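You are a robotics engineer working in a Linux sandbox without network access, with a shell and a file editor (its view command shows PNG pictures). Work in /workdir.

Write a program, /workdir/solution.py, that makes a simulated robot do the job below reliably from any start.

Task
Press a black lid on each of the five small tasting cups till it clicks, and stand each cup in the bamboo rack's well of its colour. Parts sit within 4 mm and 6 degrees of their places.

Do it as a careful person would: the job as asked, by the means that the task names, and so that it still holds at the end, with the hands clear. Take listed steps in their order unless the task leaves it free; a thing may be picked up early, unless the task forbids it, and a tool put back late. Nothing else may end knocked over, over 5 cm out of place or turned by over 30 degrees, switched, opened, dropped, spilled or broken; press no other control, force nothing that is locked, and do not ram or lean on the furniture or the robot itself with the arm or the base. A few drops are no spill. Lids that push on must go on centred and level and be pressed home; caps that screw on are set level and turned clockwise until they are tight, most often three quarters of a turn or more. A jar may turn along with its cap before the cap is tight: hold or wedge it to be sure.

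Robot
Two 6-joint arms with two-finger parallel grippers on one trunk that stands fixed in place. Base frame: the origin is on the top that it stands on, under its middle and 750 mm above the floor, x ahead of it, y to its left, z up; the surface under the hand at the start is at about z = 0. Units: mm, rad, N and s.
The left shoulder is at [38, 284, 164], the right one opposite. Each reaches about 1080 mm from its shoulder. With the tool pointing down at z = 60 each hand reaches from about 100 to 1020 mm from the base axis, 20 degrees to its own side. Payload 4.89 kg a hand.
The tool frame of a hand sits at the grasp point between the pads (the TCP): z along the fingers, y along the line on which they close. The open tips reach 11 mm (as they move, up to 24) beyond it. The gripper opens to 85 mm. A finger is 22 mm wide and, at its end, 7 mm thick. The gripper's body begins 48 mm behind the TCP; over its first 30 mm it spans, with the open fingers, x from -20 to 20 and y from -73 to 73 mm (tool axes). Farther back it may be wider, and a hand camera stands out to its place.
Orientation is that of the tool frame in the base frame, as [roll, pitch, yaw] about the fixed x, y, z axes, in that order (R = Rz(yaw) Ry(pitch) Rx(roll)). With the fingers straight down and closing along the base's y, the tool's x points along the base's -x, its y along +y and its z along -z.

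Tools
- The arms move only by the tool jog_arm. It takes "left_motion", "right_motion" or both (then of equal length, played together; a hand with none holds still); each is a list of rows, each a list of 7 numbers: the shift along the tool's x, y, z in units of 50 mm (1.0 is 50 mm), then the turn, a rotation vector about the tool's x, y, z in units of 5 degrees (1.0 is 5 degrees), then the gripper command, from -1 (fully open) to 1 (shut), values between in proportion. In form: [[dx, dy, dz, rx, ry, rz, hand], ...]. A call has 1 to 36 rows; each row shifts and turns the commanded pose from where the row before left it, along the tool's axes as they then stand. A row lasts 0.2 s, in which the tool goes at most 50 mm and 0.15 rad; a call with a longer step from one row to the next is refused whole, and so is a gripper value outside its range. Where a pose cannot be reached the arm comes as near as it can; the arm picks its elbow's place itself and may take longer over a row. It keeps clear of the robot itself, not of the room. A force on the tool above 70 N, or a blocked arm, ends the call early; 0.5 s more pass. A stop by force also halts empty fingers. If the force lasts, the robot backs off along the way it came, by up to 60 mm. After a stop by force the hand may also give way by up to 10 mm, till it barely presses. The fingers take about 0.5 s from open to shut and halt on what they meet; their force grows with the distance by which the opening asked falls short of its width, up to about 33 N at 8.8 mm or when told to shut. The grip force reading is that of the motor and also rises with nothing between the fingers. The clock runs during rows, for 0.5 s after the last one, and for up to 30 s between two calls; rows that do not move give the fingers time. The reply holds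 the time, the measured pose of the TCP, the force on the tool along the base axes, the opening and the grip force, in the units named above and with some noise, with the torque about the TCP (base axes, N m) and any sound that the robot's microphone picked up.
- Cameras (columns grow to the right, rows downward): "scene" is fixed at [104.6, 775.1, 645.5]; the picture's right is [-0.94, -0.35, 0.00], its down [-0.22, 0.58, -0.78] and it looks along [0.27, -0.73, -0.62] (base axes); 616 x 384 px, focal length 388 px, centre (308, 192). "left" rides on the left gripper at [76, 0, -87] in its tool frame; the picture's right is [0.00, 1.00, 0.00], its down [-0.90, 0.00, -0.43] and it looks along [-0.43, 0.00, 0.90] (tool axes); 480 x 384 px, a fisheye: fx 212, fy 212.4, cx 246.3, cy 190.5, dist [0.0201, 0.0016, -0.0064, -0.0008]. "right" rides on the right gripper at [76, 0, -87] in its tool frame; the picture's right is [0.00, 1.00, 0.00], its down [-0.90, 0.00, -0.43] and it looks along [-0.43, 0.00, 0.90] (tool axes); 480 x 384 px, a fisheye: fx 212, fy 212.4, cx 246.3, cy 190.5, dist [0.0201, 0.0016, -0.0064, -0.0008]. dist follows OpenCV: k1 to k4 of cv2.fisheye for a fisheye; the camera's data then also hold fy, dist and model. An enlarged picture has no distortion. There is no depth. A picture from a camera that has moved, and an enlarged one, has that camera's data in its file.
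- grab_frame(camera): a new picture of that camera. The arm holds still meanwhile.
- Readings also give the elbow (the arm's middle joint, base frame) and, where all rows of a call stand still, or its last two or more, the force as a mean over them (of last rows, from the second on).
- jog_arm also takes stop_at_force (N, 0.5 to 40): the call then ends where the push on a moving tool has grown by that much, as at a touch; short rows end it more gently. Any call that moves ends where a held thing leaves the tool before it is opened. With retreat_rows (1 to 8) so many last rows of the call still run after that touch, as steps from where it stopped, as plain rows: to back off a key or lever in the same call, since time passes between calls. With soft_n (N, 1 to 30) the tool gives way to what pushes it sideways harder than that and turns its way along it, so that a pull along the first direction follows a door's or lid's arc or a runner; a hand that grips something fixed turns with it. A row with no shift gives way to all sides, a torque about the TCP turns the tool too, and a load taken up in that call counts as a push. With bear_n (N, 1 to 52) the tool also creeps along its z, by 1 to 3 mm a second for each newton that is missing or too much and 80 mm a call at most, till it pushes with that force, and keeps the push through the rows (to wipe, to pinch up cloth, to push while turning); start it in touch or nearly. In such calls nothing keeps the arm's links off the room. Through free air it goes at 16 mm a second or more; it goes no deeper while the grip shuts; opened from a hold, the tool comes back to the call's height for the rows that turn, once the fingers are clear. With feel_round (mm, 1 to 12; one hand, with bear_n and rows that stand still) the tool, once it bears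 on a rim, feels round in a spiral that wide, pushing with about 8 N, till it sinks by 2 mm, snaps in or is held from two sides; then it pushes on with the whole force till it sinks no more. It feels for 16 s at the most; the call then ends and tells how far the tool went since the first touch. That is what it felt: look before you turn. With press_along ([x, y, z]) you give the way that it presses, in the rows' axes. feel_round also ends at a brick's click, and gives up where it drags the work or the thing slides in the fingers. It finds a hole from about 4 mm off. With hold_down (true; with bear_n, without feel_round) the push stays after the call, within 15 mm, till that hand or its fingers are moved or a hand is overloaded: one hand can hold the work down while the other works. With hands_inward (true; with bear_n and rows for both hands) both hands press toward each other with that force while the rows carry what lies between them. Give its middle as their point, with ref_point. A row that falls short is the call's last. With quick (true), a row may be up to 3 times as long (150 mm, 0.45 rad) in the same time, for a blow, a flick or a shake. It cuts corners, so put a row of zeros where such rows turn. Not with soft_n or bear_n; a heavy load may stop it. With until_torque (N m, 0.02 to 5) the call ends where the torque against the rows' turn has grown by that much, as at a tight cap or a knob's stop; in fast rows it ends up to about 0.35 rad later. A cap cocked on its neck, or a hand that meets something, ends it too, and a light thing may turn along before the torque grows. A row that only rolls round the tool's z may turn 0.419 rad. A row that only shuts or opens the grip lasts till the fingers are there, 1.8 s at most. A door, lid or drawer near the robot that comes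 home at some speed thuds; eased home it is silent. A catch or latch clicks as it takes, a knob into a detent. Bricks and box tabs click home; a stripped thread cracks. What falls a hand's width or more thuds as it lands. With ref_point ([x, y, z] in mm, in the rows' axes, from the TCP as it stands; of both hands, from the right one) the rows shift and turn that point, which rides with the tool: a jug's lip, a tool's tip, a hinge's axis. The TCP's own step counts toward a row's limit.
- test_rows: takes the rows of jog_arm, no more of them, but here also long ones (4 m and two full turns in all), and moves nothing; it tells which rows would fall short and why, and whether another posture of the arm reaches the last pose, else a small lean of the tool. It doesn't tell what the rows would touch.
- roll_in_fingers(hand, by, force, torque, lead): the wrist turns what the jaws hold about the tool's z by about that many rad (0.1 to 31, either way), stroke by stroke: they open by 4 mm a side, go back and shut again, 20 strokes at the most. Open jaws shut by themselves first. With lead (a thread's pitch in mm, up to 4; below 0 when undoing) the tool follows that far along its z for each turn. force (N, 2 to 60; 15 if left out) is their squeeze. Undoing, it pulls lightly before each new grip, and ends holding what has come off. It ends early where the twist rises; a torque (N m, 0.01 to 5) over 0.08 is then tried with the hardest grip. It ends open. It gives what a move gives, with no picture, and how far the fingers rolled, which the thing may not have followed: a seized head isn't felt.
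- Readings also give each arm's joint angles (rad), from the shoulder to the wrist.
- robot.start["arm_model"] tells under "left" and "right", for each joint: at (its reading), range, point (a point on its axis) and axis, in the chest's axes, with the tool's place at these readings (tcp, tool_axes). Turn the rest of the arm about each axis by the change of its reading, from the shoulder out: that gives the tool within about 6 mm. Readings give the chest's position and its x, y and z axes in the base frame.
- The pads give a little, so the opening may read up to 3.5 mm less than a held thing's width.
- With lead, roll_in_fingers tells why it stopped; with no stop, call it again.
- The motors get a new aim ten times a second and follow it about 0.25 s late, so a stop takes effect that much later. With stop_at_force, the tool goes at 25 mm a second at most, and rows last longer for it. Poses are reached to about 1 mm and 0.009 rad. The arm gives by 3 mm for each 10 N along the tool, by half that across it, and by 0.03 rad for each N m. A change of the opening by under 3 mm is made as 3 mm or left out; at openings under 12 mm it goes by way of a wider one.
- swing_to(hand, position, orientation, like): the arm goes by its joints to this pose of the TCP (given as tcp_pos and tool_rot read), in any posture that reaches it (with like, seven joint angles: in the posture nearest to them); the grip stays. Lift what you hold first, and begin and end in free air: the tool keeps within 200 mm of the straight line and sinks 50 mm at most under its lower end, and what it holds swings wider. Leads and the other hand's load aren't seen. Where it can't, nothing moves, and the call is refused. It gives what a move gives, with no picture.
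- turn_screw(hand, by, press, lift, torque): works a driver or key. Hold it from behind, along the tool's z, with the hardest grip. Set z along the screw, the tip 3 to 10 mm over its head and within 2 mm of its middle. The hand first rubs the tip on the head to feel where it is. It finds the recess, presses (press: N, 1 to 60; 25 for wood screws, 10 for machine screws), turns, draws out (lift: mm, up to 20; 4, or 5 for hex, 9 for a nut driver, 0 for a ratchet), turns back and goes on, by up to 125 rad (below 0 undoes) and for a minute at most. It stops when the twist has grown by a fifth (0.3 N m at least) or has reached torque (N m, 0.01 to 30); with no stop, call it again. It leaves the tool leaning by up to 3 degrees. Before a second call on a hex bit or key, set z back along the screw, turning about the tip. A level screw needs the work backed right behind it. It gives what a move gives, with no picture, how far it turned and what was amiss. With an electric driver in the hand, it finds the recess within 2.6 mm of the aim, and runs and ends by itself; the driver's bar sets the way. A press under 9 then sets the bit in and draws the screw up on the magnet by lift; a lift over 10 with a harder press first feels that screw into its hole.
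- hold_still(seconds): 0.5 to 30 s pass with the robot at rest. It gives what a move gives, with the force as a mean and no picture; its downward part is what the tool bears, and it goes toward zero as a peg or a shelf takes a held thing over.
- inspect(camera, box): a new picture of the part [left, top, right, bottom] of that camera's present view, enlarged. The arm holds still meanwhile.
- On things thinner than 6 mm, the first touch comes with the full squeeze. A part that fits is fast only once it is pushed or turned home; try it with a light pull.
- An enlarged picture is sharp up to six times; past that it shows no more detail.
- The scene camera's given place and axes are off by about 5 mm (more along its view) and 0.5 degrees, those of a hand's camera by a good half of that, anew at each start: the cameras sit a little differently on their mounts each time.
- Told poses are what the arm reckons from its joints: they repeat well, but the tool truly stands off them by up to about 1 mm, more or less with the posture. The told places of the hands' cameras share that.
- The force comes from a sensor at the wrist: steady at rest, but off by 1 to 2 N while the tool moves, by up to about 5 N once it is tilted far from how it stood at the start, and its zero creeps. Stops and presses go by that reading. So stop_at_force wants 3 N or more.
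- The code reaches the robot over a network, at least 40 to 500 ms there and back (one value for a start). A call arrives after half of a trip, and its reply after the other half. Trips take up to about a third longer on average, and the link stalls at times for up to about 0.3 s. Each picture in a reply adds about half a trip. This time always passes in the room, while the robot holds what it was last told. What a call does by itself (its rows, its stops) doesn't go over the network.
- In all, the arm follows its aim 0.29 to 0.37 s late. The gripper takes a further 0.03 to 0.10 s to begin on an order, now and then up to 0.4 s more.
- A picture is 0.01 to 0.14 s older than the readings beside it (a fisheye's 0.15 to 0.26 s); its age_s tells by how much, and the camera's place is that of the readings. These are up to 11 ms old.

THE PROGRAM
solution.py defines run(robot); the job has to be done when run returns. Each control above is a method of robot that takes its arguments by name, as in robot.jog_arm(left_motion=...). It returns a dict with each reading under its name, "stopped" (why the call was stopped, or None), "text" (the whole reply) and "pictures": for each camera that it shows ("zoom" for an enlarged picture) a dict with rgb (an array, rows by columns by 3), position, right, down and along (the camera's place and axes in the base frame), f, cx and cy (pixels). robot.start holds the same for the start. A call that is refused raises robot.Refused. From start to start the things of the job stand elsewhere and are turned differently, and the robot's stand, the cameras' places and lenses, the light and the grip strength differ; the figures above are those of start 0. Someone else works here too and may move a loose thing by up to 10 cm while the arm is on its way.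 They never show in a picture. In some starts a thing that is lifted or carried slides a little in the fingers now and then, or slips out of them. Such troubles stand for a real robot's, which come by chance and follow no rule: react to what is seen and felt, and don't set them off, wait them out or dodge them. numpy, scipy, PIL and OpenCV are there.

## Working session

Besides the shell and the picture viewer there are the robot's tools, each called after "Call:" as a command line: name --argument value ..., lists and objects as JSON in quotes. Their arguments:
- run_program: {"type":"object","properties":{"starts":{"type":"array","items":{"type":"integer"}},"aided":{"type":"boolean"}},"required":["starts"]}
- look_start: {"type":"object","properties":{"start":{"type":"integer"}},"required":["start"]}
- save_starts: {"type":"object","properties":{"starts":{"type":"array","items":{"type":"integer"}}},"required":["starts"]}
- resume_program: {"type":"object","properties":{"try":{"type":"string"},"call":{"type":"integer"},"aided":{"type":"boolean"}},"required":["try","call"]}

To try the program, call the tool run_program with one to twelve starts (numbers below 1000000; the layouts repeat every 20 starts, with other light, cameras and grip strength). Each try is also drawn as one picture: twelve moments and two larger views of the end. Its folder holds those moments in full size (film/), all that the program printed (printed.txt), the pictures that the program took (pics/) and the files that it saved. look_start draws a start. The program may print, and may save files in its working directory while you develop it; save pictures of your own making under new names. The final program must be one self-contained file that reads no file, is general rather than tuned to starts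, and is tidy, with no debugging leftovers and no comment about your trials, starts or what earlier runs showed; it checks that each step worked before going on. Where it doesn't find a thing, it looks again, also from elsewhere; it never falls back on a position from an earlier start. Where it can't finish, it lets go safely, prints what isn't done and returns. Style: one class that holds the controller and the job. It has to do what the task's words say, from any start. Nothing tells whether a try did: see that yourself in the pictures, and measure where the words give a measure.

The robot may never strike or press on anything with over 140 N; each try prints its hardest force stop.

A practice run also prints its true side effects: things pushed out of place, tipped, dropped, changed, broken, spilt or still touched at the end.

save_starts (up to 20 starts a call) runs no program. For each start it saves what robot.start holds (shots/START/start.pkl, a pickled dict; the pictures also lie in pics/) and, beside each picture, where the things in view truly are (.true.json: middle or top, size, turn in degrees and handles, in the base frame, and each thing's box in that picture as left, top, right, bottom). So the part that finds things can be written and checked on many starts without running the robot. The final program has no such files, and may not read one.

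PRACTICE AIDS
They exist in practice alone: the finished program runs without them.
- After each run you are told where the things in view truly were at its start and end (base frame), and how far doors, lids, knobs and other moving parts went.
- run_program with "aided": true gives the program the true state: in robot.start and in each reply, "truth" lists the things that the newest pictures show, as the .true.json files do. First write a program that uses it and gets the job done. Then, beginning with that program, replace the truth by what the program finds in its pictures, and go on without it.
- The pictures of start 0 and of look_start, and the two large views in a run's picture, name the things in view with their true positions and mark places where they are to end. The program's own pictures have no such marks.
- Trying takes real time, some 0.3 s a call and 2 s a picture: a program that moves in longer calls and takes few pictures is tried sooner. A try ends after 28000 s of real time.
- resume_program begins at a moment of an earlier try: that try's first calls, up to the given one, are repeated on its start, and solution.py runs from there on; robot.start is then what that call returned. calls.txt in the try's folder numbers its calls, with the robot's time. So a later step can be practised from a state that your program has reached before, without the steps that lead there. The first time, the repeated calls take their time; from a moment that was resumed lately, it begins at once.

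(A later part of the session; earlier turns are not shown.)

```bash
cd /workdir; wc -l src/*; cat src/a_head.py src/b_vision.py
```

```text
  153 src/a_head.py
  150 src/b_vision.py
   62 src/c_find.py
  378 src/d_things.py
  234 src/e_motion.py
  301 src/f_job.py
 1278 total
"""Lid five tasting cups and stand each in the rack's well of its colour.

Lengths are in mm, angles in degrees and forces in N, in the robot's base frame.
"""
from itertools import product
from types import SimpleNamespace as Record

import cv2
import numpy as np
from scipy.optimize import least_squares
from scipy.spatial.transform import Rotation

UP = np.array([0.0, 0.0, 1.0])
SIDES = {"left": 1, "right": -1}
OTHER = {"left": "right", "right": "left"}

# Board and rack: half sizes and the heights of their tops. The rack's x points away from its labels.
BOARD_HALF, BOARD_TOP = np.array([165.0, 390.0]), 12.0
RACK_HALF, RACK_TOP = np.array([43.0, 195.0]), 38.0
WELL_X, WELL_YS, WELL_RADIUS, WELL_FLOOR = 9.1, np.arange(2, -3, -1) * 76.0, 21.4, 18.0
LABEL_NEAR, LABEL_FAR, LABEL_HALF = -38.9, -20.3, 29.8

# Cups and lids are bodies of revolution, given as (height, radius) rings.
CUP_HEIGHT, LID_HEIGHT, LID_SEAT = 64.0, 15.0, 58.0
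CUP_WIDTH, LID_WIDTH, FOOT_RADIUS = 52.0, 58.0, 18.55
LYING_SLOPES = {False: np.radians(7.0), True: np.radians(10.0)}
CUP_SLEEVE = ((9.0, 19.4), (61.5, 24.6))
CUP_RIM = ((61.6, 25.3), (62.7, 26.1), (63.8, 25.3))
CUP_MOUTH = ((63.0, 23.4),)
LID = ((0.0, 28.6), (6.0, 28.1), (8.2, 27.35), (8.2, 23.95), (16.0, 22.0), (14.6, 19.15), (12.2, 18.0))
LID_INSIDE = ((6.0, 21.5), (11.5, 20.75))

# The area that is searched for things, and the grid on which it is mapped.
AREA_LOW, AREA_HIGH, AREA_CELL = np.array([48.0, -500.0]), np.array([628.0, 500.0]), 4.0
GOOD_FIT, SURE_FIT = 0.45, 0.6

# The arms: where they wait, the yaws that their wrists allow, and how far the wrist is behind the TCP.
REST = np.array([520.0, 400.0, 380.0])
YAW_RANGE = {"left": (-150.0, 100.0), "right": (-100.0, 150.0)}
WRIST = 242.0
TILTS = (-42.0, 66.0)
TOUCH, HARDEST_PRESS = 3.0, 58.0
ROUNDS = 12


class Setback(Exception):
    """A step did not go as planned; the scene has to be looked at anew."""


def unit(vector):
    return vector / np.maximum(np.linalg.norm(vector, axis=-1, keepdims=True), 1e-9)


def facing(yaw=0.0, tilt=0.0):
    """Tool rotation with the fingers down; a positive tilt swings them toward the camera's side."""
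    return Rotation.from_euler("ZY", [yaw, 180.0 + tilt], degrees=True)


def yaw_and_tilt(turn):
    _, across, ahead = turn.as_matrix().T
    yaw = np.degrees(np.arctan2(-across[0], across[1]))
    return yaw, np.degrees(np.arctan2(-spun(ahead, -yaw)[0], -ahead[2]))


def spun(points, angle):
    """Points turned about the vertical."""
    return Rotation.from_euler("z", angle, degrees=True).apply(points)


def frame_of(axis):
    """Rows x, y, z of a frame whose z is the axis (or of one frame for each axis)."""
    side = unit(np.cross(axis, [0.31, 0.83, 0.46]))
    return np.stack([side, np.cross(axis, side), axis], axis=-2)


def rings(profile, count=48):
    """Points on the rings of a profile, about the z axis."""
    angles = np.arange(count) * 2 * np.pi / count
    return np.array([[r * np.cos(a), r * np.sin(a), h] for h, r in profile for a in angles])


def shell(profile):
    """Points on the surface that a profile sweeps, and their outward normals, each as long as its area."""
    points = rings(profile, 16).reshape(len(profile), 16, 3)
    middles = (points[1:] + points[:-1]) / 2
    return middles.reshape(-1, 3), np.cross(np.cross(UP, middles), points[1:] - points[:-1]).reshape(-1, 3)


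def changed(record, **changes):
    return Record(**{**vars(record), **changes})


def project(view, points):
    local = (points - view.position) @ view.axes
    return view.centre + view.focal * local[..., :2] / np.maximum(local[..., 2:], 1.0)


def sample(image, pixels):
    """Values of an image at sub-pixel places given as rows by columns by (u, v)."""
    return cv2.remap(image, pixels.astype(np.float32), None, cv2.INTER_LINEAR, borderMode=cv2.BORDER_CONSTANT)


def chroma(logs):
    """Red-green and yellow-blue parts of log colours; they do not depend on brightness."""
    return logs @ np.array([[0.707, 0.408], [-0.707, 0.408], [0.0, -0.816]], np.float32)


def fingertip(opening):
    """How far the fingertips reach beyond the TCP."""
    return np.interp(opening, [0, 25, 45, 58, 70, 85], [24.3, 24.2, 22.4, 19.9, 16.6, 11.1])


def gripper_boxes(opening):
    """Boxes round the fingers, their links, the body, its base, the camera and the wrist, in tool axes."""
    half, tip = opening / 2, fingertip(opening)
    return np.array([((-11, half, tip - 38), (11, half + 8, tip)),
                     ((-11, -half - 8, tip - 38), (11, -half, tip)),
                     ((-18, half + 2, -48), (18, half + 32, tip - 37)),
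                     ((-18, -half - 32, -48), (18, -half - 2, tip - 37)),
                     ((-20, -73, -78), (20, 73, -48)),
                     ((-40, -62, -150), (40, 62, -78)),
                     ((40, -25, -120), (100, 25, -70)),
                     ((-60, -60, -290), (60, 60, -150))], float)


def gripper_points(opening):
    return np.array([point for low, high in gripper_boxes(opening) for point in product(
        *(np.linspace(a, b, min(int((b - a) / 11) + 2, 5)) for a, b in zip(low, high)))])


class TastingFlight:
    """Finds the cups, the lids and the rack with the hands' cameras, and does the job with both arms."""

    def __init__(self, robot):
        self.robot = robot
        self.reading = robot.start
        self.asked = {hand: 85.0 for hand in SIDES}
        self.mounts = {hand: np.zeros(6) for hand in SIDES}
        self.whites, self.lenses, self.bases = {}, {}, {}
        for hand in SIDES:
            picture, (position, turn) = robot.start["pictures"][hand], self.pose(hand)
            self.lenses[hand] = Record(
                position=turn.inv().apply(picture["position"] - position), focal=picture["f"],
                axes=turn.inv().apply([picture[key] for key in ("right", "down", "along")]).T,
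                centre=np.array([picture["cx"], picture["cy"]]), size=np.array(picture["rgb"].shape[1::-1]))
            foot = np.array(robot.start["arm_model"][hand]["point"][0]) @ np.array(robot.start["chest axes"])
            self.bases[hand] = (foot + robot.start["chest position"])[:2]
        self.board = self.rack = self.labels = None
        self.cups, self.lids = {}, []
        self.clicked = set()
        self.held = None
        self.surveys = self.clicks = 0
        self.chance = np.random.default_rng(0)
    # ------------------------------------------------------------------ pictures

    def picture(self, hand, box):
        reply = self.robot.inspect(camera=hand, box=[int(edge) for edge in box])
        return self.make_view(hand, reply["pictures"]["zoom"], self.pose(hand), self.reading[hand + "_opening"])

    def zoom(self, hand, point, radius):
        """An enlarged picture of what lies within a radius of a point."""
        position, turn = self.pose(hand)
        lens = self.lenses[hand]
        ray = (turn.inv().apply(point - position) - lens.position) @ lens.axes
        middle = lens.centre + lens.focal * np.arctan2(np.linalg.norm(ray[:2]), ray[2]) * unit(ray[:2])
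        half = np.clip(lens.focal * np.arctan2(radius, np.linalg.norm(ray)), 40.0, 110.0)
        middle = np.clip(middle, half, lens.size - half)
        return self.picture(hand, [*(middle - half), *(middle + half)])

    def make_view(self, hand, picture, pose, opening):
        """A picture with its camera, and the mask of the pixels that the gripper leaves free."""
        rgb = cv2.GaussianBlur(picture["rgb"].astype(np.float32), (0, 0), 0.7)
        view = Record(hand=hand, tool=pose[1], told_position=np.array(picture["position"]),
                      told_axes=np.column_stack([picture[key] for key in ("right", "down", "along")]),
                      focal=picture["f"], centre=np.array([picture["cx"], picture["cy"]]) - 0.5,
                      logs=np.log(rgb + 8.0), free=np.ones(rgb.shape[:2], np.float32),
                      grain=1.5 * np.median(np.abs(rgb[2:] - rgb[:-2])))
        self.mount(view, self.mounts[hand])
        for low, high in gripper_boxes(opening)[:5]:
            corners = np.array(list(product(*zip(low - 2, high + 2)))) + [0.0, 3.0 * np.sign(low[1] + high[1]), 0.0]
            self.hide(view, pose[0] + pose[1].apply(corners))
        return view

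    @staticmethod
    def mount(view, error):
        """Corrects the camera's told place by the error of its mount (shift and turn in tool axes)."""
        turn = Rotation.from_rotvec(view.tool.apply(error[3:]), degrees=True)
        view.position = view.told_position + view.tool.apply(error[:3])
        view.axes = turn.as_matrix() @ view.told_axes

    @staticmethod
    def hide(view, points):
        hull = cv2.convexHull(np.clip(project(view, points), -9999, 9999).astype(np.int32))
        cv2.fillConvexPoly(view.free, hull, 0.0)

    # ------------------------------------------------------------------ fitting models to edges

    @staticmethod
    def find_edges(view, pixels, normals, reach, slack):
        """Offsets along the normals to the contour in the picture, and the strength of each edge.

        The contour is first shifted as a whole by up to reach pixels; each point then moves by up to slack."""
        span = int(1.5 * reach + slack) + 3
        places = pixels[:, None] + np.arange(-span, span + 1)[:, None] * normals[:, None]
        across = normals[:, None, ::-1] * [1.0, -1.0]
        logs = sum(sample(view.logs, places + shift * across) for shift in (-1.5, 0.0, 1.5)) / 3
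        free = sample(view.free, places) > 0.99
        step = np.roll(logs, -1, axis=1) - np.roll(logs, 1, axis=1)
        size = np.maximum(np.linalg.norm(step, axis=2) / 1.5 - view.grain * np.exp(-logs.mean(axis=2)), 0.0)
        size *= free & np.roll(free, 2, axis=1) & np.roll(free, -2, axis=1)
        strength = size / (size + 0.12)
        rows = np.arange(len(pixels))
        shifts = np.array(list(product(np.arange(-int(reach), int(reach) + 1), repeat=2)))
        columns = np.rint(shifts @ normals.T).astype(int) + span
        middle = columns[np.argmax(cv2.blur(strength, (2 * int(slack / 2) + 1, 1))[rows, columns].sum(axis=1))]
        near = np.abs(np.arange(2 * span + 1) - middle[:, None]) / slack
        peak = np.argmax(size * np.maximum(1.0 - 0.5 * near ** 2, 0.0) * (near <= 1.0), axis=1).clip(1, 2 * span - 1)
        before, at, after = (size[rows, peak + k] for k in (-1, 0, 1))
        fraction = np.clip(0.5 * (after - before) / np.maximum(2 * at - before - after, 1e-6), -0.5, 0.5)
        return peak + fraction - span, strength[rows, peak] * (at >= np.maximum(before, after))

    def fit(self, views, contour, image, guess, spread, reach, slack=2.0):
        """Parameters that lay a model's contour on the edges in the views, and how well it lies (0 to 1).

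        contour(view, parameters) gives the two ends of short pieces in the model's frame;
        image(view, parameters, points) gives their pixels and the pixels per mm."""
        guess = values = np.array(guess, float)
        quality = 0.0
        for whole, play in ((reach, slack), (0.0, 0.75 * slack), (0.0, 0.6 * slack)):
            marks = []
            for view in views:
                starts, ends = contour(view, values)
                if len(starts) < 12:
                    continue
                pixels, scale = image(view, values, starts)
                normals = unit(image(view, values, ends)[0] - pixels)[:, ::-1] * [1.0, -1.0]
                seen = sample(view.free, pixels[None])[0] > 0.99
                if seen.sum() >= 12:
                    offsets, strength = self.find_edges(view, pixels[seen], normals[seen], whole * scale, max(play * scale, 1.6))
                    marks.append((view, starts[seen], pixels[seen] + offsets[:, None] * normals[seen],
                                  normals[seen], strength, max(0.35 * scale, 0.6)))
            if not marks:
                return guess, 0.0
            weights = np.concatenate([mark[4] for mark in marks])

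            def misses(trial):
                return np.concatenate([((image(view, trial, points)[0] - found) * normals).sum(axis=1) / noise
                                       for view, points, found, normals, _, noise in marks])

            def residuals(trial):
                miss = misses(trial)
                return np.concatenate([np.sign(miss) * np.sqrt(weights * np.log1p(miss ** 2)), (trial - guess) / spread])

            values = least_squares(residuals, values, x_scale=spread, max_nfev=25).x
            quality = np.mean(np.minimum(weights / 0.4, 1.0) * (np.abs(misses(values)) < 1.5))
        return values, quality

    @staticmethod
    def pixels_and_scale(view, points):
        return project(view, points), view.focal / np.linalg.norm(points.mean(axis=0) - view.position)

    @staticmethod
    def rectangle(low, high, height, pitch):
        corners = np.array([[*low, height], [high[0], low[1], height], [*high, height], [low[0], high[1], height]])
        starts, ends = [], []
        for first, second in zip(corners, np.roll(corners, -1, axis=0)):
            along = np.arange(pitch / 2, np.linalg.norm(second - first) - pitch / 3, pitch)
            starts.append(first + along[:, None] * unit(second - first))
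            ends.append(starts[-1] + unit(second - first))
        return np.vstack(starts), np.vstack(ends)

    def rack_contour(self):
        labels = [self.rectangle((LABEL_NEAR, y - LABEL_HALF), (LABEL_FAR, y + LABEL_HALF), RACK_TOP, 3.0)
                  for y in WELL_YS]
        return tuple(map(np.concatenate, zip(*labels)))

    @staticmethod
    def laid(pose, points):
        """Points of the board or the rack in the base frame; pose is x, y and yaw."""
        return spun(points, pose[2]) + [pose[0], pose[1], 0.0]

    def fit_flat(self, views, contour, guess, reach):
        def image(view, pose, points):
            return self.pixels_and_scale(view, self.laid(pose, points))
        return self.fit(views, lambda *_: contour, image, guess, np.array([10.0, 10.0, 3.0]), reach)

    def fit_rack(self, views, guess, reach):
        """The rack's pose from its labels; several yaws are tried, as the lettering has edges too."""
        contour = self.rack_contour()
        fits = [self.fit_flat(views, contour, guess + np.array([0.0, 0.0, turn]), reach) for turn in (0.0, -1.2, 1.2, -2.4, 2.4)]
        return max(fits, key=lambda fit: fit[1])

    def fit_mount(self, views):
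        """Finds the error of a camera's mount, along with the rack's pose, from views of the rack."""
        def image(view, values, points):
            self.mount(view, values[3:])
            return self.pixels_and_scale(view, self.laid(values, points))
        contour = self.rack_contour()
        spread = np.array([10.0, 10.0, 3.0, 3.0, 3.0, 5.0, 0.4, 0.4, 0.4])
        fits = [self.fit(views, lambda *_: contour, image, [*guess, *np.zeros(6)], spread, 9.0)
                for guess in [self.fit_rack([view], self.rack, 9.0)[0] for view in views[:2]]]
        values, quality = max(fits, key=lambda fit: fit[1])
        return values[:3], values[3:], quality
```

```bash
cd /workdir; cat src/c_find.py src/d_things.py
```

```text
    # ------------------------------------------------------------------ finding the board and the rack

    @staticmethod
    def mosaic(views, layer, height):
        """What the views show at each cell of the area on a level plane; NaN where a view does not see it."""
        x, y = np.meshgrid(*(np.arange(low, high, AREA_CELL) for low, high in zip(AREA_LOW, AREA_HIGH)), indexing="ij")
        cells = np.dstack([x, y, np.full_like(x, height)])
        maps = []
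        for view in views:
            pixels = project(view, cells)
            values = sample(layer(view), pixels)
            values[sample(view.free, pixels) < 0.99] = np.nan
            maps.append(values)
        return np.ma.masked_invalid(maps)

    @staticmethod
    def find_rectangle(chart, half):
        """Pose of the rectangle of this size that stands out most from its border in a chart of the area."""
        span = int((np.hypot(*half) + 30) / AREA_CELL)
        x, y = np.mgrid[-span:span + 1, -span:span + 1] * AREA_CELL
        best = (-np.inf, None)
        for yaw in range(-30, 31, 1):
            local = spun(np.column_stack([x.ravel(), y.ravel(), 0 * x.ravel()]), -yaw)[:, :2]
            outside = (np.abs(local) - half).max(axis=1).reshape(x.shape)
            kernel = (-np.sign(outside) * (np.abs(outside) < 24)).astype(np.float32)
            score = cv2.filter2D(chart.astype(np.float32), -1, kernel, borderType=cv2.BORDER_REPLICATE)
            cell = np.unravel_index(np.argmax(score), score.shape)
            if score[cell] > best[0]:
                best = (score[cell], np.array([*(AREA_LOW + AREA_CELL * np.array(cell)), yaw]))
        return best[1]

    def find_board(self, views):
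        red = self.mosaic(views, lambda view: view.logs[..., 0] - np.median(view.logs[..., 0]), BOARD_TOP)
        guess = self.find_rectangle(np.ma.median(red, axis=0).filled(0.0), BOARD_HALF)
        return self.fit_flat(views, self.rectangle(-BOARD_HALF, BOARD_HALF, BOARD_TOP, 10.0), guess, 8.0)

    def balance(self, views):
        """Takes each camera's brightness and colour cast from the board."""
        spots = self.laid(self.board, np.array(list(product(range(-150, 151, 15), range(-370, 371, 15), [BOARD_TOP]))))
        for hand in SIDES:
            shown = [sample(view.logs, project(view, spots)[None])[sample(view.free, project(view, spots)[None]) > 0.99]
                     for view in views if view.hand == hand]
            self.whites[hand] = np.median(np.vstack(shown), axis=0)

    def tint(self, view):
        return chroma(view.logs - self.whites[view.hand])

    def find_rack(self, views):
        vivid = self.mosaic(views, lambda view: np.minimum(np.linalg.norm(self.tint(view), axis=2), 0.4), RACK_TOP)
        guess = self.find_rectangle(np.ma.median(vivid, axis=0).filled(0.0), RACK_HALF)
        return self.fit_rack(views, guess, 8.0)

    def read_labels(self, views):
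        """The tint of each well's label."""
        tints = []
        for y in WELL_YS:
            border = self.rectangle((LABEL_NEAR + 2.5, y - LABEL_HALF + 2.5), (LABEL_FAR - 2.5, y + LABEL_HALF - 2.5),
                                    RACK_TOP, 2.0)[0]
            pixels = [project(view, self.laid(self.rack, border))[None] for view in views]
            tints.append(np.median(np.vstack([sample(self.tint(view), at)[sample(view.free, at) > 0.99]
                                              for view, at in zip(views, pixels)]), axis=0))
        return np.array(tints)
    # ------------------------------------------------------------------ cups and lids in pictures

    @staticmethod
    def top_of(thing):
        """The profile of a lid, or of the lid or the rim on a cup."""
        if thing.colour is None:
            return np.array(LID)
        return np.array(LID) + [LID_SEAT, 0.0] if thing.lidded else np.array(CUP_RIM)

    def surface(self, thing):
        """Points on the rings of a thing, in the base frame."""
        profile = [*self.top_of(thing), *[(0.0, FOOT_RADIUS)] * (thing.colour is not None)]
        return thing.foot + rings(profile, 24) @ frame_of(thing.axis)

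    @staticmethod
    def arcs(points):
        """Short pieces of the rings through these points."""
        return np.array([points, points + unit(np.cross(UP, points))])

    @staticmethod
    def rays(points, eye):
        """Heights and radii of places on the way from each point to an eye."""
        places = points[:, None] + unit(eye - points)[:, None] * np.geomspace(0.7, 50.0, 12)[:, None]
        return places[..., 2], np.linalg.norm(places[..., :2], axis=2)

    @staticmethod
    def radius_at(height, points, eye):
        """How far from the axis the line from each point to an eye crosses a height."""
        share = (height - points[:, 2]) / (eye[2] - points[:, 2])
        return np.linalg.norm((points + (eye - points) * share[:, None])[:, :2], axis=1)

    def lid_edges(self, eye, loose):
        """Pieces of a lid's rings that its own shell does not hide from an eye; a loose lid may show its inside."""
        points = rings(LID, 48)
        heights, radii = self.rays(points, eye)
        points = points[~((heights < np.interp(radii, *np.array(LID)[::-1].T[::-1]) - 0.3) & (radii < LID[0][1])).any(axis=1)]
        if loose and eye[2] < 0.0:
            inner = rings(LID_INSIDE, 48)
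            shown = (self.radius_at(0.0, inner, eye) < LID[0][1] - 2.0) & (unit(inner * [1, 1, 0]) @ unit(eye) < -0.1)
            points = np.vstack([points[points[:, 2] > 0.0][::2], rings(LID[:1], 96), inner[shown]])
        return self.arcs(points)

    @staticmethod
    def outline(profile, eye):
        """Pieces of the outline of a convex body of revolution, as seen from an eye."""
        points = rings(profile, 72)
        local = (points - eye) @ frame_of(unit(points.mean(axis=0) - eye)).T
        flat = (1000.0 * local[:, :2] / local[:, 2:]).astype(np.float32)
        order = cv2.convexHull(flat, returnPoints=False).ravel()
        order = np.append(order, order[0])
        length = np.append(0.0, np.cumsum(np.linalg.norm(np.diff(flat[order], axis=0), axis=1)))
        along = (np.arange(64) + 0.5) / 64
        first, middle, second = (np.column_stack([np.interp((along + lead) * length[-1], length, column)
                                                  for column in points[order].T]) for lead in (-0.007, 0.0, 0.007))
        return np.array([middle, middle + second - first])

    def edges(self, thing, eye):
        """The pieces of edges that a thing shows to an eye, in its own frame."""
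        if thing.colour is None:
            return self.lid_edges(eye, True)
        if thing.lidded:
            pieces = [self.lid_edges(eye - LID_SEAT * UP, False) + LID_SEAT * UP]
        else:
            rim = self.outline(CUP_RIM, eye)
            heights, radii = self.rays(rim[0], eye)
            pieces = [rim[:, ~((heights < CUP_SLEEVE[1][0]) & (radii < CUP_MOUTH[0][1])).any(axis=1)]]
            pieces += [self.outline(CUP_MOUTH, eye)] * int(unit(eye - CUP_HEIGHT * UP)[2] > 0.3)
        height, radius = max(self.top_of(thing), key=lambda ring: ring[1])
        sides, hem = self.outline(CUP_SLEEVE, eye), rings(CUP_SLEEVE[:1], 40)
        sides = sides[:, (sides[0, :, 2] > CUP_SLEEVE[0][0] + 0.5) & (sides[0, :, 2] < height - 2.0)]
        hem = hem[((unit(hem * [1, 1, 0]) - 0.1 * UP) * unit(eye - hem)).sum(axis=1) > 0.0]
        sleeve = np.concatenate([sides, self.arcs(hem)], axis=1)
        shown = (self.radius_at(height, sleeve[0], eye) > radius + 1.0) | (eye[2] < height)
        return np.concatenate([*pieces, sleeve[:, shown]], axis=1)

    def fit_thing(self, views, thing, reach, shift, lean):
        """The thing laid on its edges in the views; shift and lean tell how sure its pose is."""
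        frame = frame_of(thing.axis)
        pivot = np.array([0.0, 0.0, 8.0 if thing.colour is None else CUP_HEIGHT - 2.0])

        def placed(values, points):
            turned = Rotation.from_rotvec([*values[3:], 0.0], degrees=True).apply(points - pivot)
            return thing.foot + values[:3] + (turned + pivot) @ frame

        def contour(view, values):
            origin = placed(values, np.zeros(3))
            return self.edges(thing, (placed(values, np.eye(3)) - origin) @ (view.position - origin))

        def image(view, values, points):
            return self.pixels_and_scale(view, placed(values, points))

        views = [view for view in views if self.shows(view, thing.foot + pivot @ frame)]
        slack = 1.2 if thing.colour is None or thing.lidded else 2.0
        values, quality = self.fit(views, contour, image, np.zeros(5), np.array([*shift, lean, lean]), reach, slack)
        foot, head = placed(values, np.array([[0.0, 0.0, 0.0], [0.0, 0.0, 1.0]]))
        return changed(thing, foot=foot, axis=head - foot, quality=quality)

    @staticmethod
    def shows(view, point):
        pixel = project(view, point)
        return np.all(pixel > 5) and np.all(pixel < np.array(view.free.shape[::-1]) - 5)

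    @staticmethod
    def values_at(view, layer, points):
        """The values of a picture's layer at those of the points that are not hidden."""
        pixels = project(view, points)[None]
        return sample(layer, pixels)[sample(view.free, pixels) > 0.99]

    def has_shade(self, views, thing):
        """Whether the pictures are black where a thing's lid would be, or else white at its rim."""
        top, black = self.top_of(thing), thing.colour is None or thing.lidded
        points = thing.foot + rings((top[1:] + top[:-1]) / 2 - [0.0, 0.6]) @ frame_of(thing.axis)
        shades = np.vstack([self.values_at(view, view.logs, points) - self.whites[view.hand] for view in views])
        return len(shades) > 0 and (np.median(shades) < -0.55) == black

    def colour_of(self, views, cup):
        """The well whose label has the hue of a cup's sleeve, if the sleeve is seen and any has."""
        frame = frame_of(cup.axis)
        points = rings([(h, np.interp(h, *zip(*CUP_SLEEVE))) for h in range(22, 57, 3)], 36)
        tints = []
        for view in views:
            eye, view = frame @ (view.position - cup.foot), changed(view, free=view.free.copy())
            self.hide(view, cup.foot + rings(self.top_of(cup)) @ frame)
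            facing_eye = unit(points * [1, 1, 0]) @ unit(eye) > 0.15
            if facing_eye.any():
                tints += list(self.values_at(view, self.tint(view), cup.foot + points[facing_eye] @ frame))
        tints = np.reshape(tints, (-1, 2))
        votes = ((unit(tints) @ unit(self.labels).T > 0.92) & (np.linalg.norm(tints, axis=1) > 0.12)[:, None]).sum(axis=0)
        return int(np.argmax(votes)) if votes.max() > max(0.3 * len(tints), 8) else None

    def at_rest(self, thing):
        """The thing put exactly into the way of resting that it is near; resting tells if there is one."""
        axes = [UP, -UP]
        if thing.colour is not None:
            slope = LYING_SLOPES[thing.lidded]
            axes.append(unit(thing.axis * [1, 1, 0]) * np.cos(slope) + UP * np.sin(slope))
        axis = max(axes, key=lambda axis: axis @ thing.axis)
        rested = changed(thing, axis=axis, foot=thing.foot + (thing.axis - axis) * self.length(thing) / 2, resting=True)
        levels = [0.0, BOARD_TOP] if self.ground(self.middle(thing))[0] < RACK_TOP else [WELL_FLOOR, RACK_TOP]
        gap = min(self.surface(rested)[:, 2].min() - np.array(levels), key=abs)
        if axis @ thing.axis > np.cos(np.radians(4.0)) and abs(gap) < 4.5:
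            return changed(rested, foot=rested.foot - gap * UP)
        return changed(thing, resting=False)

    def best_match(self, views, guesses, reach):
        """The thing that the views bear out best, starting from each of the guesses; None if none fits."""
        fits = sorted((self.fit_thing(views, guess, reach, (8.0, 8.0, 5.0), 8.0) for guess in guesses), key=lambda fit: -fit.quality)
        found = []
        for thing in fits[:8]:
            for _ in range(2):
                thing = self.fit_thing(views, thing, 3.0, (8.0, 8.0, 8.0), 8.0)
            thing.quality = np.mean([self.fit_thing([view], thing, 2.5, (2.0, 2.0, 2.0), 2.0).quality for view in views])
            if thing.quality > GOOD_FIT and self.has_shade(views, thing):
                colour = None if thing.colour is None else self.colour_of(views, thing)
                if (colour is None) == (thing.colour is None):
                    found.append(self.at_rest(changed(thing, colour=colour)))
        return max(found, key=lambda thing: thing.quality, default=None)

    # ------------------------------------------------------------------ surveying the table

    def paint(self, view, size):
        """Maps of where each label's colour, and last of all black, stands out in patches under a size in pixels."""
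        tint, window = self.tint(view), np.ones((size, size), np.uint8)
        rack = changed(view, free=np.ones_like(view.free))
        self.hide(rack, self.laid(self.rack, np.array(list(product(*zip(-RACK_HALF, RACK_HALF), (BOARD_TOP, RACK_TOP))))))
        maps = []
        for label, y in zip(self.labels, WELL_YS):
            along, across = unit(label), unit(label)[::-1] * [1, -1]
            match = cv2.GaussianBlur((tint @ along - 2.0 * np.abs(tint @ across)).astype(np.float32), (0, 0), 1.0)
            match = np.maximum(match, 0.0)
            ground = cv2.morphologyEx(match, cv2.MORPH_OPEN, window)
            if (rack.free == 0).any():
                ground[rack.free == 0] = np.percentile(match[rack.free == 0], 70)
            marks = changed(view, free=np.ones_like(view.free))
            self.hide(marks, self.laid(self.rack, rings([(RACK_TOP, WELL_RADIUS + 4)]) + [WELL_X, y, 0]))
            self.hide(marks, self.laid(self.rack, np.array(list(product(
                (-RACK_HALF[0] - 2, LABEL_FAR + 3), (y - LABEL_HALF - 3, y + LABEL_HALF + 3), (BOARD_TOP, RACK_TOP))))))
            maps.append(np.clip((match - ground) / (0.4 * np.linalg.norm(label)), 0.0, 1.0) * marks.free)
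        dark = cv2.morphologyEx(view.logs.max(axis=2), cv2.MORPH_BLACKHAT, window)
        view.maps = [layer.astype(np.float32) for layer in (*maps, np.clip(dark, 0.0, 1.0))]

    def ground(self, places):
        """Height of what a thing would stand on at each of these places."""
        places = np.atleast_2d(places)
        heights = np.where(self.inside(self.board, BOARD_HALF, places) > 0, BOARD_TOP, 0.0)
        return np.where(self.inside(self.rack, RACK_HALF, places) > 0, RACK_TOP, heights)

    @staticmethod
    def inside(pose, half, places):
        """How far places lie inside a rectangle's edge."""
        places = np.atleast_2d(places)
        local = spun(np.column_stack([places[:, :2] - pose[:2], np.zeros(len(places))]), -pose[2])
        return (half - np.abs(local[:, :2])).min(axis=1)

    def well(self, colour):
        return self.laid(self.rack, np.array([WELL_X, WELL_YS[colour], WELL_FLOOR]))

    def peaks(self, views, layer, heights, least):
        """The places where a map shows a patch of a cup's width in all views, at one of the heights; strongest first."""
        charts = []
        for height in heights:
            chart = self.mosaic(views, lambda view: view.maps[layer], height).mean(axis=0).filled(0.0).astype(np.float32)
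            charts.append(cv2.GaussianBlur(chart, (0, 0), 16.0 / AREA_CELL) - cv2.GaussianBlur(chart, (0, 0), 32.0 / AREA_CELL))
        chart, level = np.max(charts, axis=0), np.argmax(charts, axis=0)
        cells = np.argwhere((chart == cv2.dilate(chart, np.ones((9, 9), np.uint8))) & (chart > least))
        places = [np.append(AREA_LOW + AREA_CELL * cell, heights[level[tuple(cell)]])
                  for cell in sorted(cells, key=lambda cell: -chart[tuple(cell)])]
        return [place for place in places if np.all(place[:2] > AREA_LOW + 25) and np.all(place[:2] < AREA_HIGH - 25)]

    @staticmethod
    def overlap(views, colour, middles, axes, least):
        """How well a cup's sleeve, or else a lid, in each of these poses covers what the maps show of its colour."""
        if colour is None:
            points, normals = shell([(-7.5, 0.0), (-7.5, 14.0), (-7.5, 22.0), (-7.5, 28.6), (0.0, 27.5), (7.5, 22.0), (7.5, 13.0), (7.5, 0.0)])
        else:
            points, normals = shell(np.linspace(*CUP_SLEEVE, 6) - [CUP_HEIGHT / 2, 0.0])
        points, normals = middles[:, None] + points @ frame_of(axes), normals @ frame_of(axes)
        score = np.zeros(len(middles))
        for view in views:
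            rays, pixels = view.position - points, project(view, points)
            areas = np.maximum((normals * rays).sum(axis=2), 0.0) / np.linalg.norm(rays, axis=2) ** 3
            shown = sample(view.maps[-1 if colour is None else colour], pixels) - least
            score += (shown * sample(view.free, pixels) * areas).sum(axis=1)
        return score

    def variants(self, colour, poses):
        """A lid, or a cup with and without its lid, in each pose; a pose is a middle and an axis."""
        things = [Record(colour=colour, lidded=lidded, foot=middle, axis=axis)
                  for middle, axis in poses for lidded in (False, True)[:1 + (colour is not None)]]
        return [changed(thing, foot=2.0 * thing.foot - self.middle(thing)) for thing in things]

    def guess_cup(self, views, colour, place):
        """The likeliest ways in which a cup stands or lies at a place that shows its colour."""
        views = [view for view in views if self.shows(view, place) and unit(view.position - place)[2] > 0.55]
        slope = LYING_SLOPES[False]
        lying = [(spun([np.cos(slope), 0.0, np.sin(slope)], heading), 22.7) for heading in range(0, 360, 15)]
        places = place[:2] + np.array(list(product(np.arange(-24.0, 25.0, 3.0), repeat=2)))
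        poses = []
        for axis, height in [(UP, 32.0), (-UP, 36.0), *lying]:
            middles = np.column_stack([places, self.ground(places) + height])
            scores = self.overlap(views, colour, middles, axis, 0.25)
            poses.append((scores.max(), middles[np.argmax(scores)], axis))
        best = max(poses[2:], key=lambda pose: pose[0])
        reverse = max((pose for pose in poses[2:] if pose[2] @ best[2] < 0), key=lambda pose: pose[0])
        return self.variants(colour, [pose[1:] for pose in sorted([*poses[:2], best, reverse], key=lambda pose: -pose[0])])

    def guess_black(self, place):
        """What a black patch may be: a lid either way up, or the lid on a cup of some colour."""
        ground = np.append(place[:2], self.ground(place))
        well = min(map(self.well, range(len(WELL_YS))), key=lambda well: np.linalg.norm(well - ground))
        lids = [Record(colour=None, lidded=False, foot=ground, axis=UP),
                Record(colour=None, lidded=False, foot=ground + LID_HEIGHT * UP, axis=-UP)]
        cup = Record(colour=0, lidded=True, foot=well if np.linalg.norm((well - ground)[:2]) < 15.0 else ground, axis=UP)
        return [cup, *lids] if place[2] > 60.0 else [*lids, cup]

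    def leads(self, views, known):
        """Groups of guesses, one for each place that is worth a closer look."""
        for thing in known:
            yield [thing] + [changed(thing, lidded=not thing.lidded)] * (thing.colour is not None)
        coloured = [self.peaks(views, colour, [38.0], 0.012)[:3] for colour in range(len(WELL_YS))]
        black = self.peaks(views, -1, [18.0, 45.0, 82.0], 0.12)
        for rank, patches in enumerate((black[:10], black[10:16], black[16:22])):
            for colour, places in enumerate(coloured):
                if colour not in self.cups and rank < len(places):
                    yield self.guess_cup(views, colour, places[rank])
            yield from map(self.guess_black, patches)

    def look_around(self, place):
        """Close pictures of a place from two sides; the hand stays over the board, clear of what stands round it."""
        hand = self.take_turn(place)
        x, y = np.clip(place[:2] - [15.0, 0.0], [220.0, self.board[1] - 330.0], self.board[:2] + [170.0, 330.0])
        views = []
        for side in (-1, 1)[::1 if self.pose(hand)[0][1] < y else -1]:
            spot = np.array([x, y + 95.0 * side])
            away = spot - self.bases[hand]
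            self.travel(hand, [*(self.bases[hand] + unit(away) * max(np.linalg.norm(away), 270.0)), 200.0], facing())
            views.append(self.zoom(hand, place, 70.0))
        return views

    def guess_askew(self, views, thing):
        """Guesses for a thing that lies anyhow near its place, as after a fall: a random search over its poses."""
        for view in views:
            self.paint(view, 241)
        place = self.middle(thing)
        middles = self.chance.uniform([*(place[:2] - 25.0), 5.0], [*(place[:2] + 25.0), 110.0], (300, 3))
        axes, scores = unit(self.chance.normal(size=middles.shape)), np.zeros(len(middles))
        for stride in np.geomspace(10.0, 0.7, 60):
            trial = middles + self.chance.normal(0.0, stride, axes.shape), unit(axes + self.chance.normal(0.0, stride / 35.0, axes.shape))
            score = self.overlap(views, thing.colour, *trial, LEAST)
            better = score > scores
            middles[better], axes[better], scores[better] = trial[0][better], trial[1][better], score[better]
        poses = []
        for index in np.argsort(-scores):
            if scores[index] > 0.6 * scores.max() and all(axes[index] @ axis < 0.98 for _, axis in poses):
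                poses.append((middles[index], axes[index]))
        return self.variants(thing.colour, poses[:NTOP])

    def hide_others(self, view, thing):
        """Masks the known things that stand between the camera and a thing."""
        middle = self.middle(thing)
        for other in self.things():
            points = self.surface(other)
            if self.distance(other, middle) > 0.0 and points[:, 2].max() > middle[2]:
                self.hide(view, points)

    def identify(self, views, guesses):
        for view in views:
            self.hide_others(view, guesses[0])
        thing = self.best_match(views, guesses, 10.0)
        if thing and thing.resting and thing.quality > SURE_FIT:
            return thing
        return self.best_match(views, [thing] * bool(thing) + self.guess_askew(views, thing or guesses[0]), 8.0)

    def examine(self, guesses):
        return self.identify(self.look_around(self.middle(guesses[0])), guesses)

    def is_known(self, thing):
        """Whether a thing is, or takes up the room of, one that has been found."""
        return any(self.distance(other, self.middle(thing)) < -2.0 for other in self.things())

    def all_found(self):
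        return len(self.cups) == len(WELL_YS) <= len(self.lids) + sum(cup.lidded for cup in self.cups.values())

    def survey(self):
        """Looks over the whole area and finds the board, the rack, the cups and the loose lids."""
        views, shift = [], 25.0 * (self.surveys % 3 - 1) * (self.surveys > 0)
        self.surveys += 1
        for hand, side in SIDES.items():
            self.take_turn([0.0, side])
            for x, y in ((420.0, 340.0), (300.0, 190.0), (420.0, 50.0)):
                self.travel(hand, [x + abs(shift), side * y + shift, 320.0], facing())
                views += [self.picture(hand, box) for box in ([31, 0, 246, 215], [246, 0, 461, 215])]
        self.locate_rack(views)
        for view in views:
            self.paint(view, 81)
        known, self.cups, self.lids = self.things(), {}, []
        for guesses in self.leads(views, known):
            if self.all_found():
                break
            thing = None if self.is_known(guesses[0]) else self.examine(guesses)
            if thing and not self.is_known(thing):
                self.keep(thing)

    def locate_rack(self, views):
        """Finds the board and the rack; the first time, also the cameras' errors and the wells' colours."""
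        self.board, quality = self.find_board(views)
        if quality < 0.15:
            raise Setback("the board is not to be seen")
        self.balance(views)
        fits = [self.find_rack(views)]
        if self.labels is not None:
            fits.append(self.fit_rack(views, self.rack, 4.0))
        self.rack, quality = max(fits, key=lambda fit: fit[1])
        if quality < 0.2:
            raise Setback("the rack is not to be seen")
        if self.labels is None:
            self.labels = self.read_labels(self.calibrate())
            for view in views:
                self.mount(view, self.mounts[view.hand])
            self.board = self.find_board(views)[0]

    def calibrate(self):
        """Finds the error of each camera's mount from close pictures of the rack, and returns these."""
        close = []
        for hand, side in reversed(SIDES.items()):
            self.take_turn([0.0, side])
            views = []
            for x, y, z, yaw in ((30, 50, 260, 0), (30, -40, 150, 0), (-20, 0, 170, 85), (-20, 0, 170, -85)):
                self.travel(hand, self.laid(self.rack, np.array([x, side * y, z])), facing(yaw))
                views.append(self.picture(hand, [141, 0, 351, 210]))
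            rack, error, quality = self.fit_mount(views)
            if quality < 0.65:
                raise Setback("the views of the rack do not agree")
            self.rack, self.mounts[hand] = rack, error
            for view in views:
                self.mount(view, error)
            close += views
        return close
```

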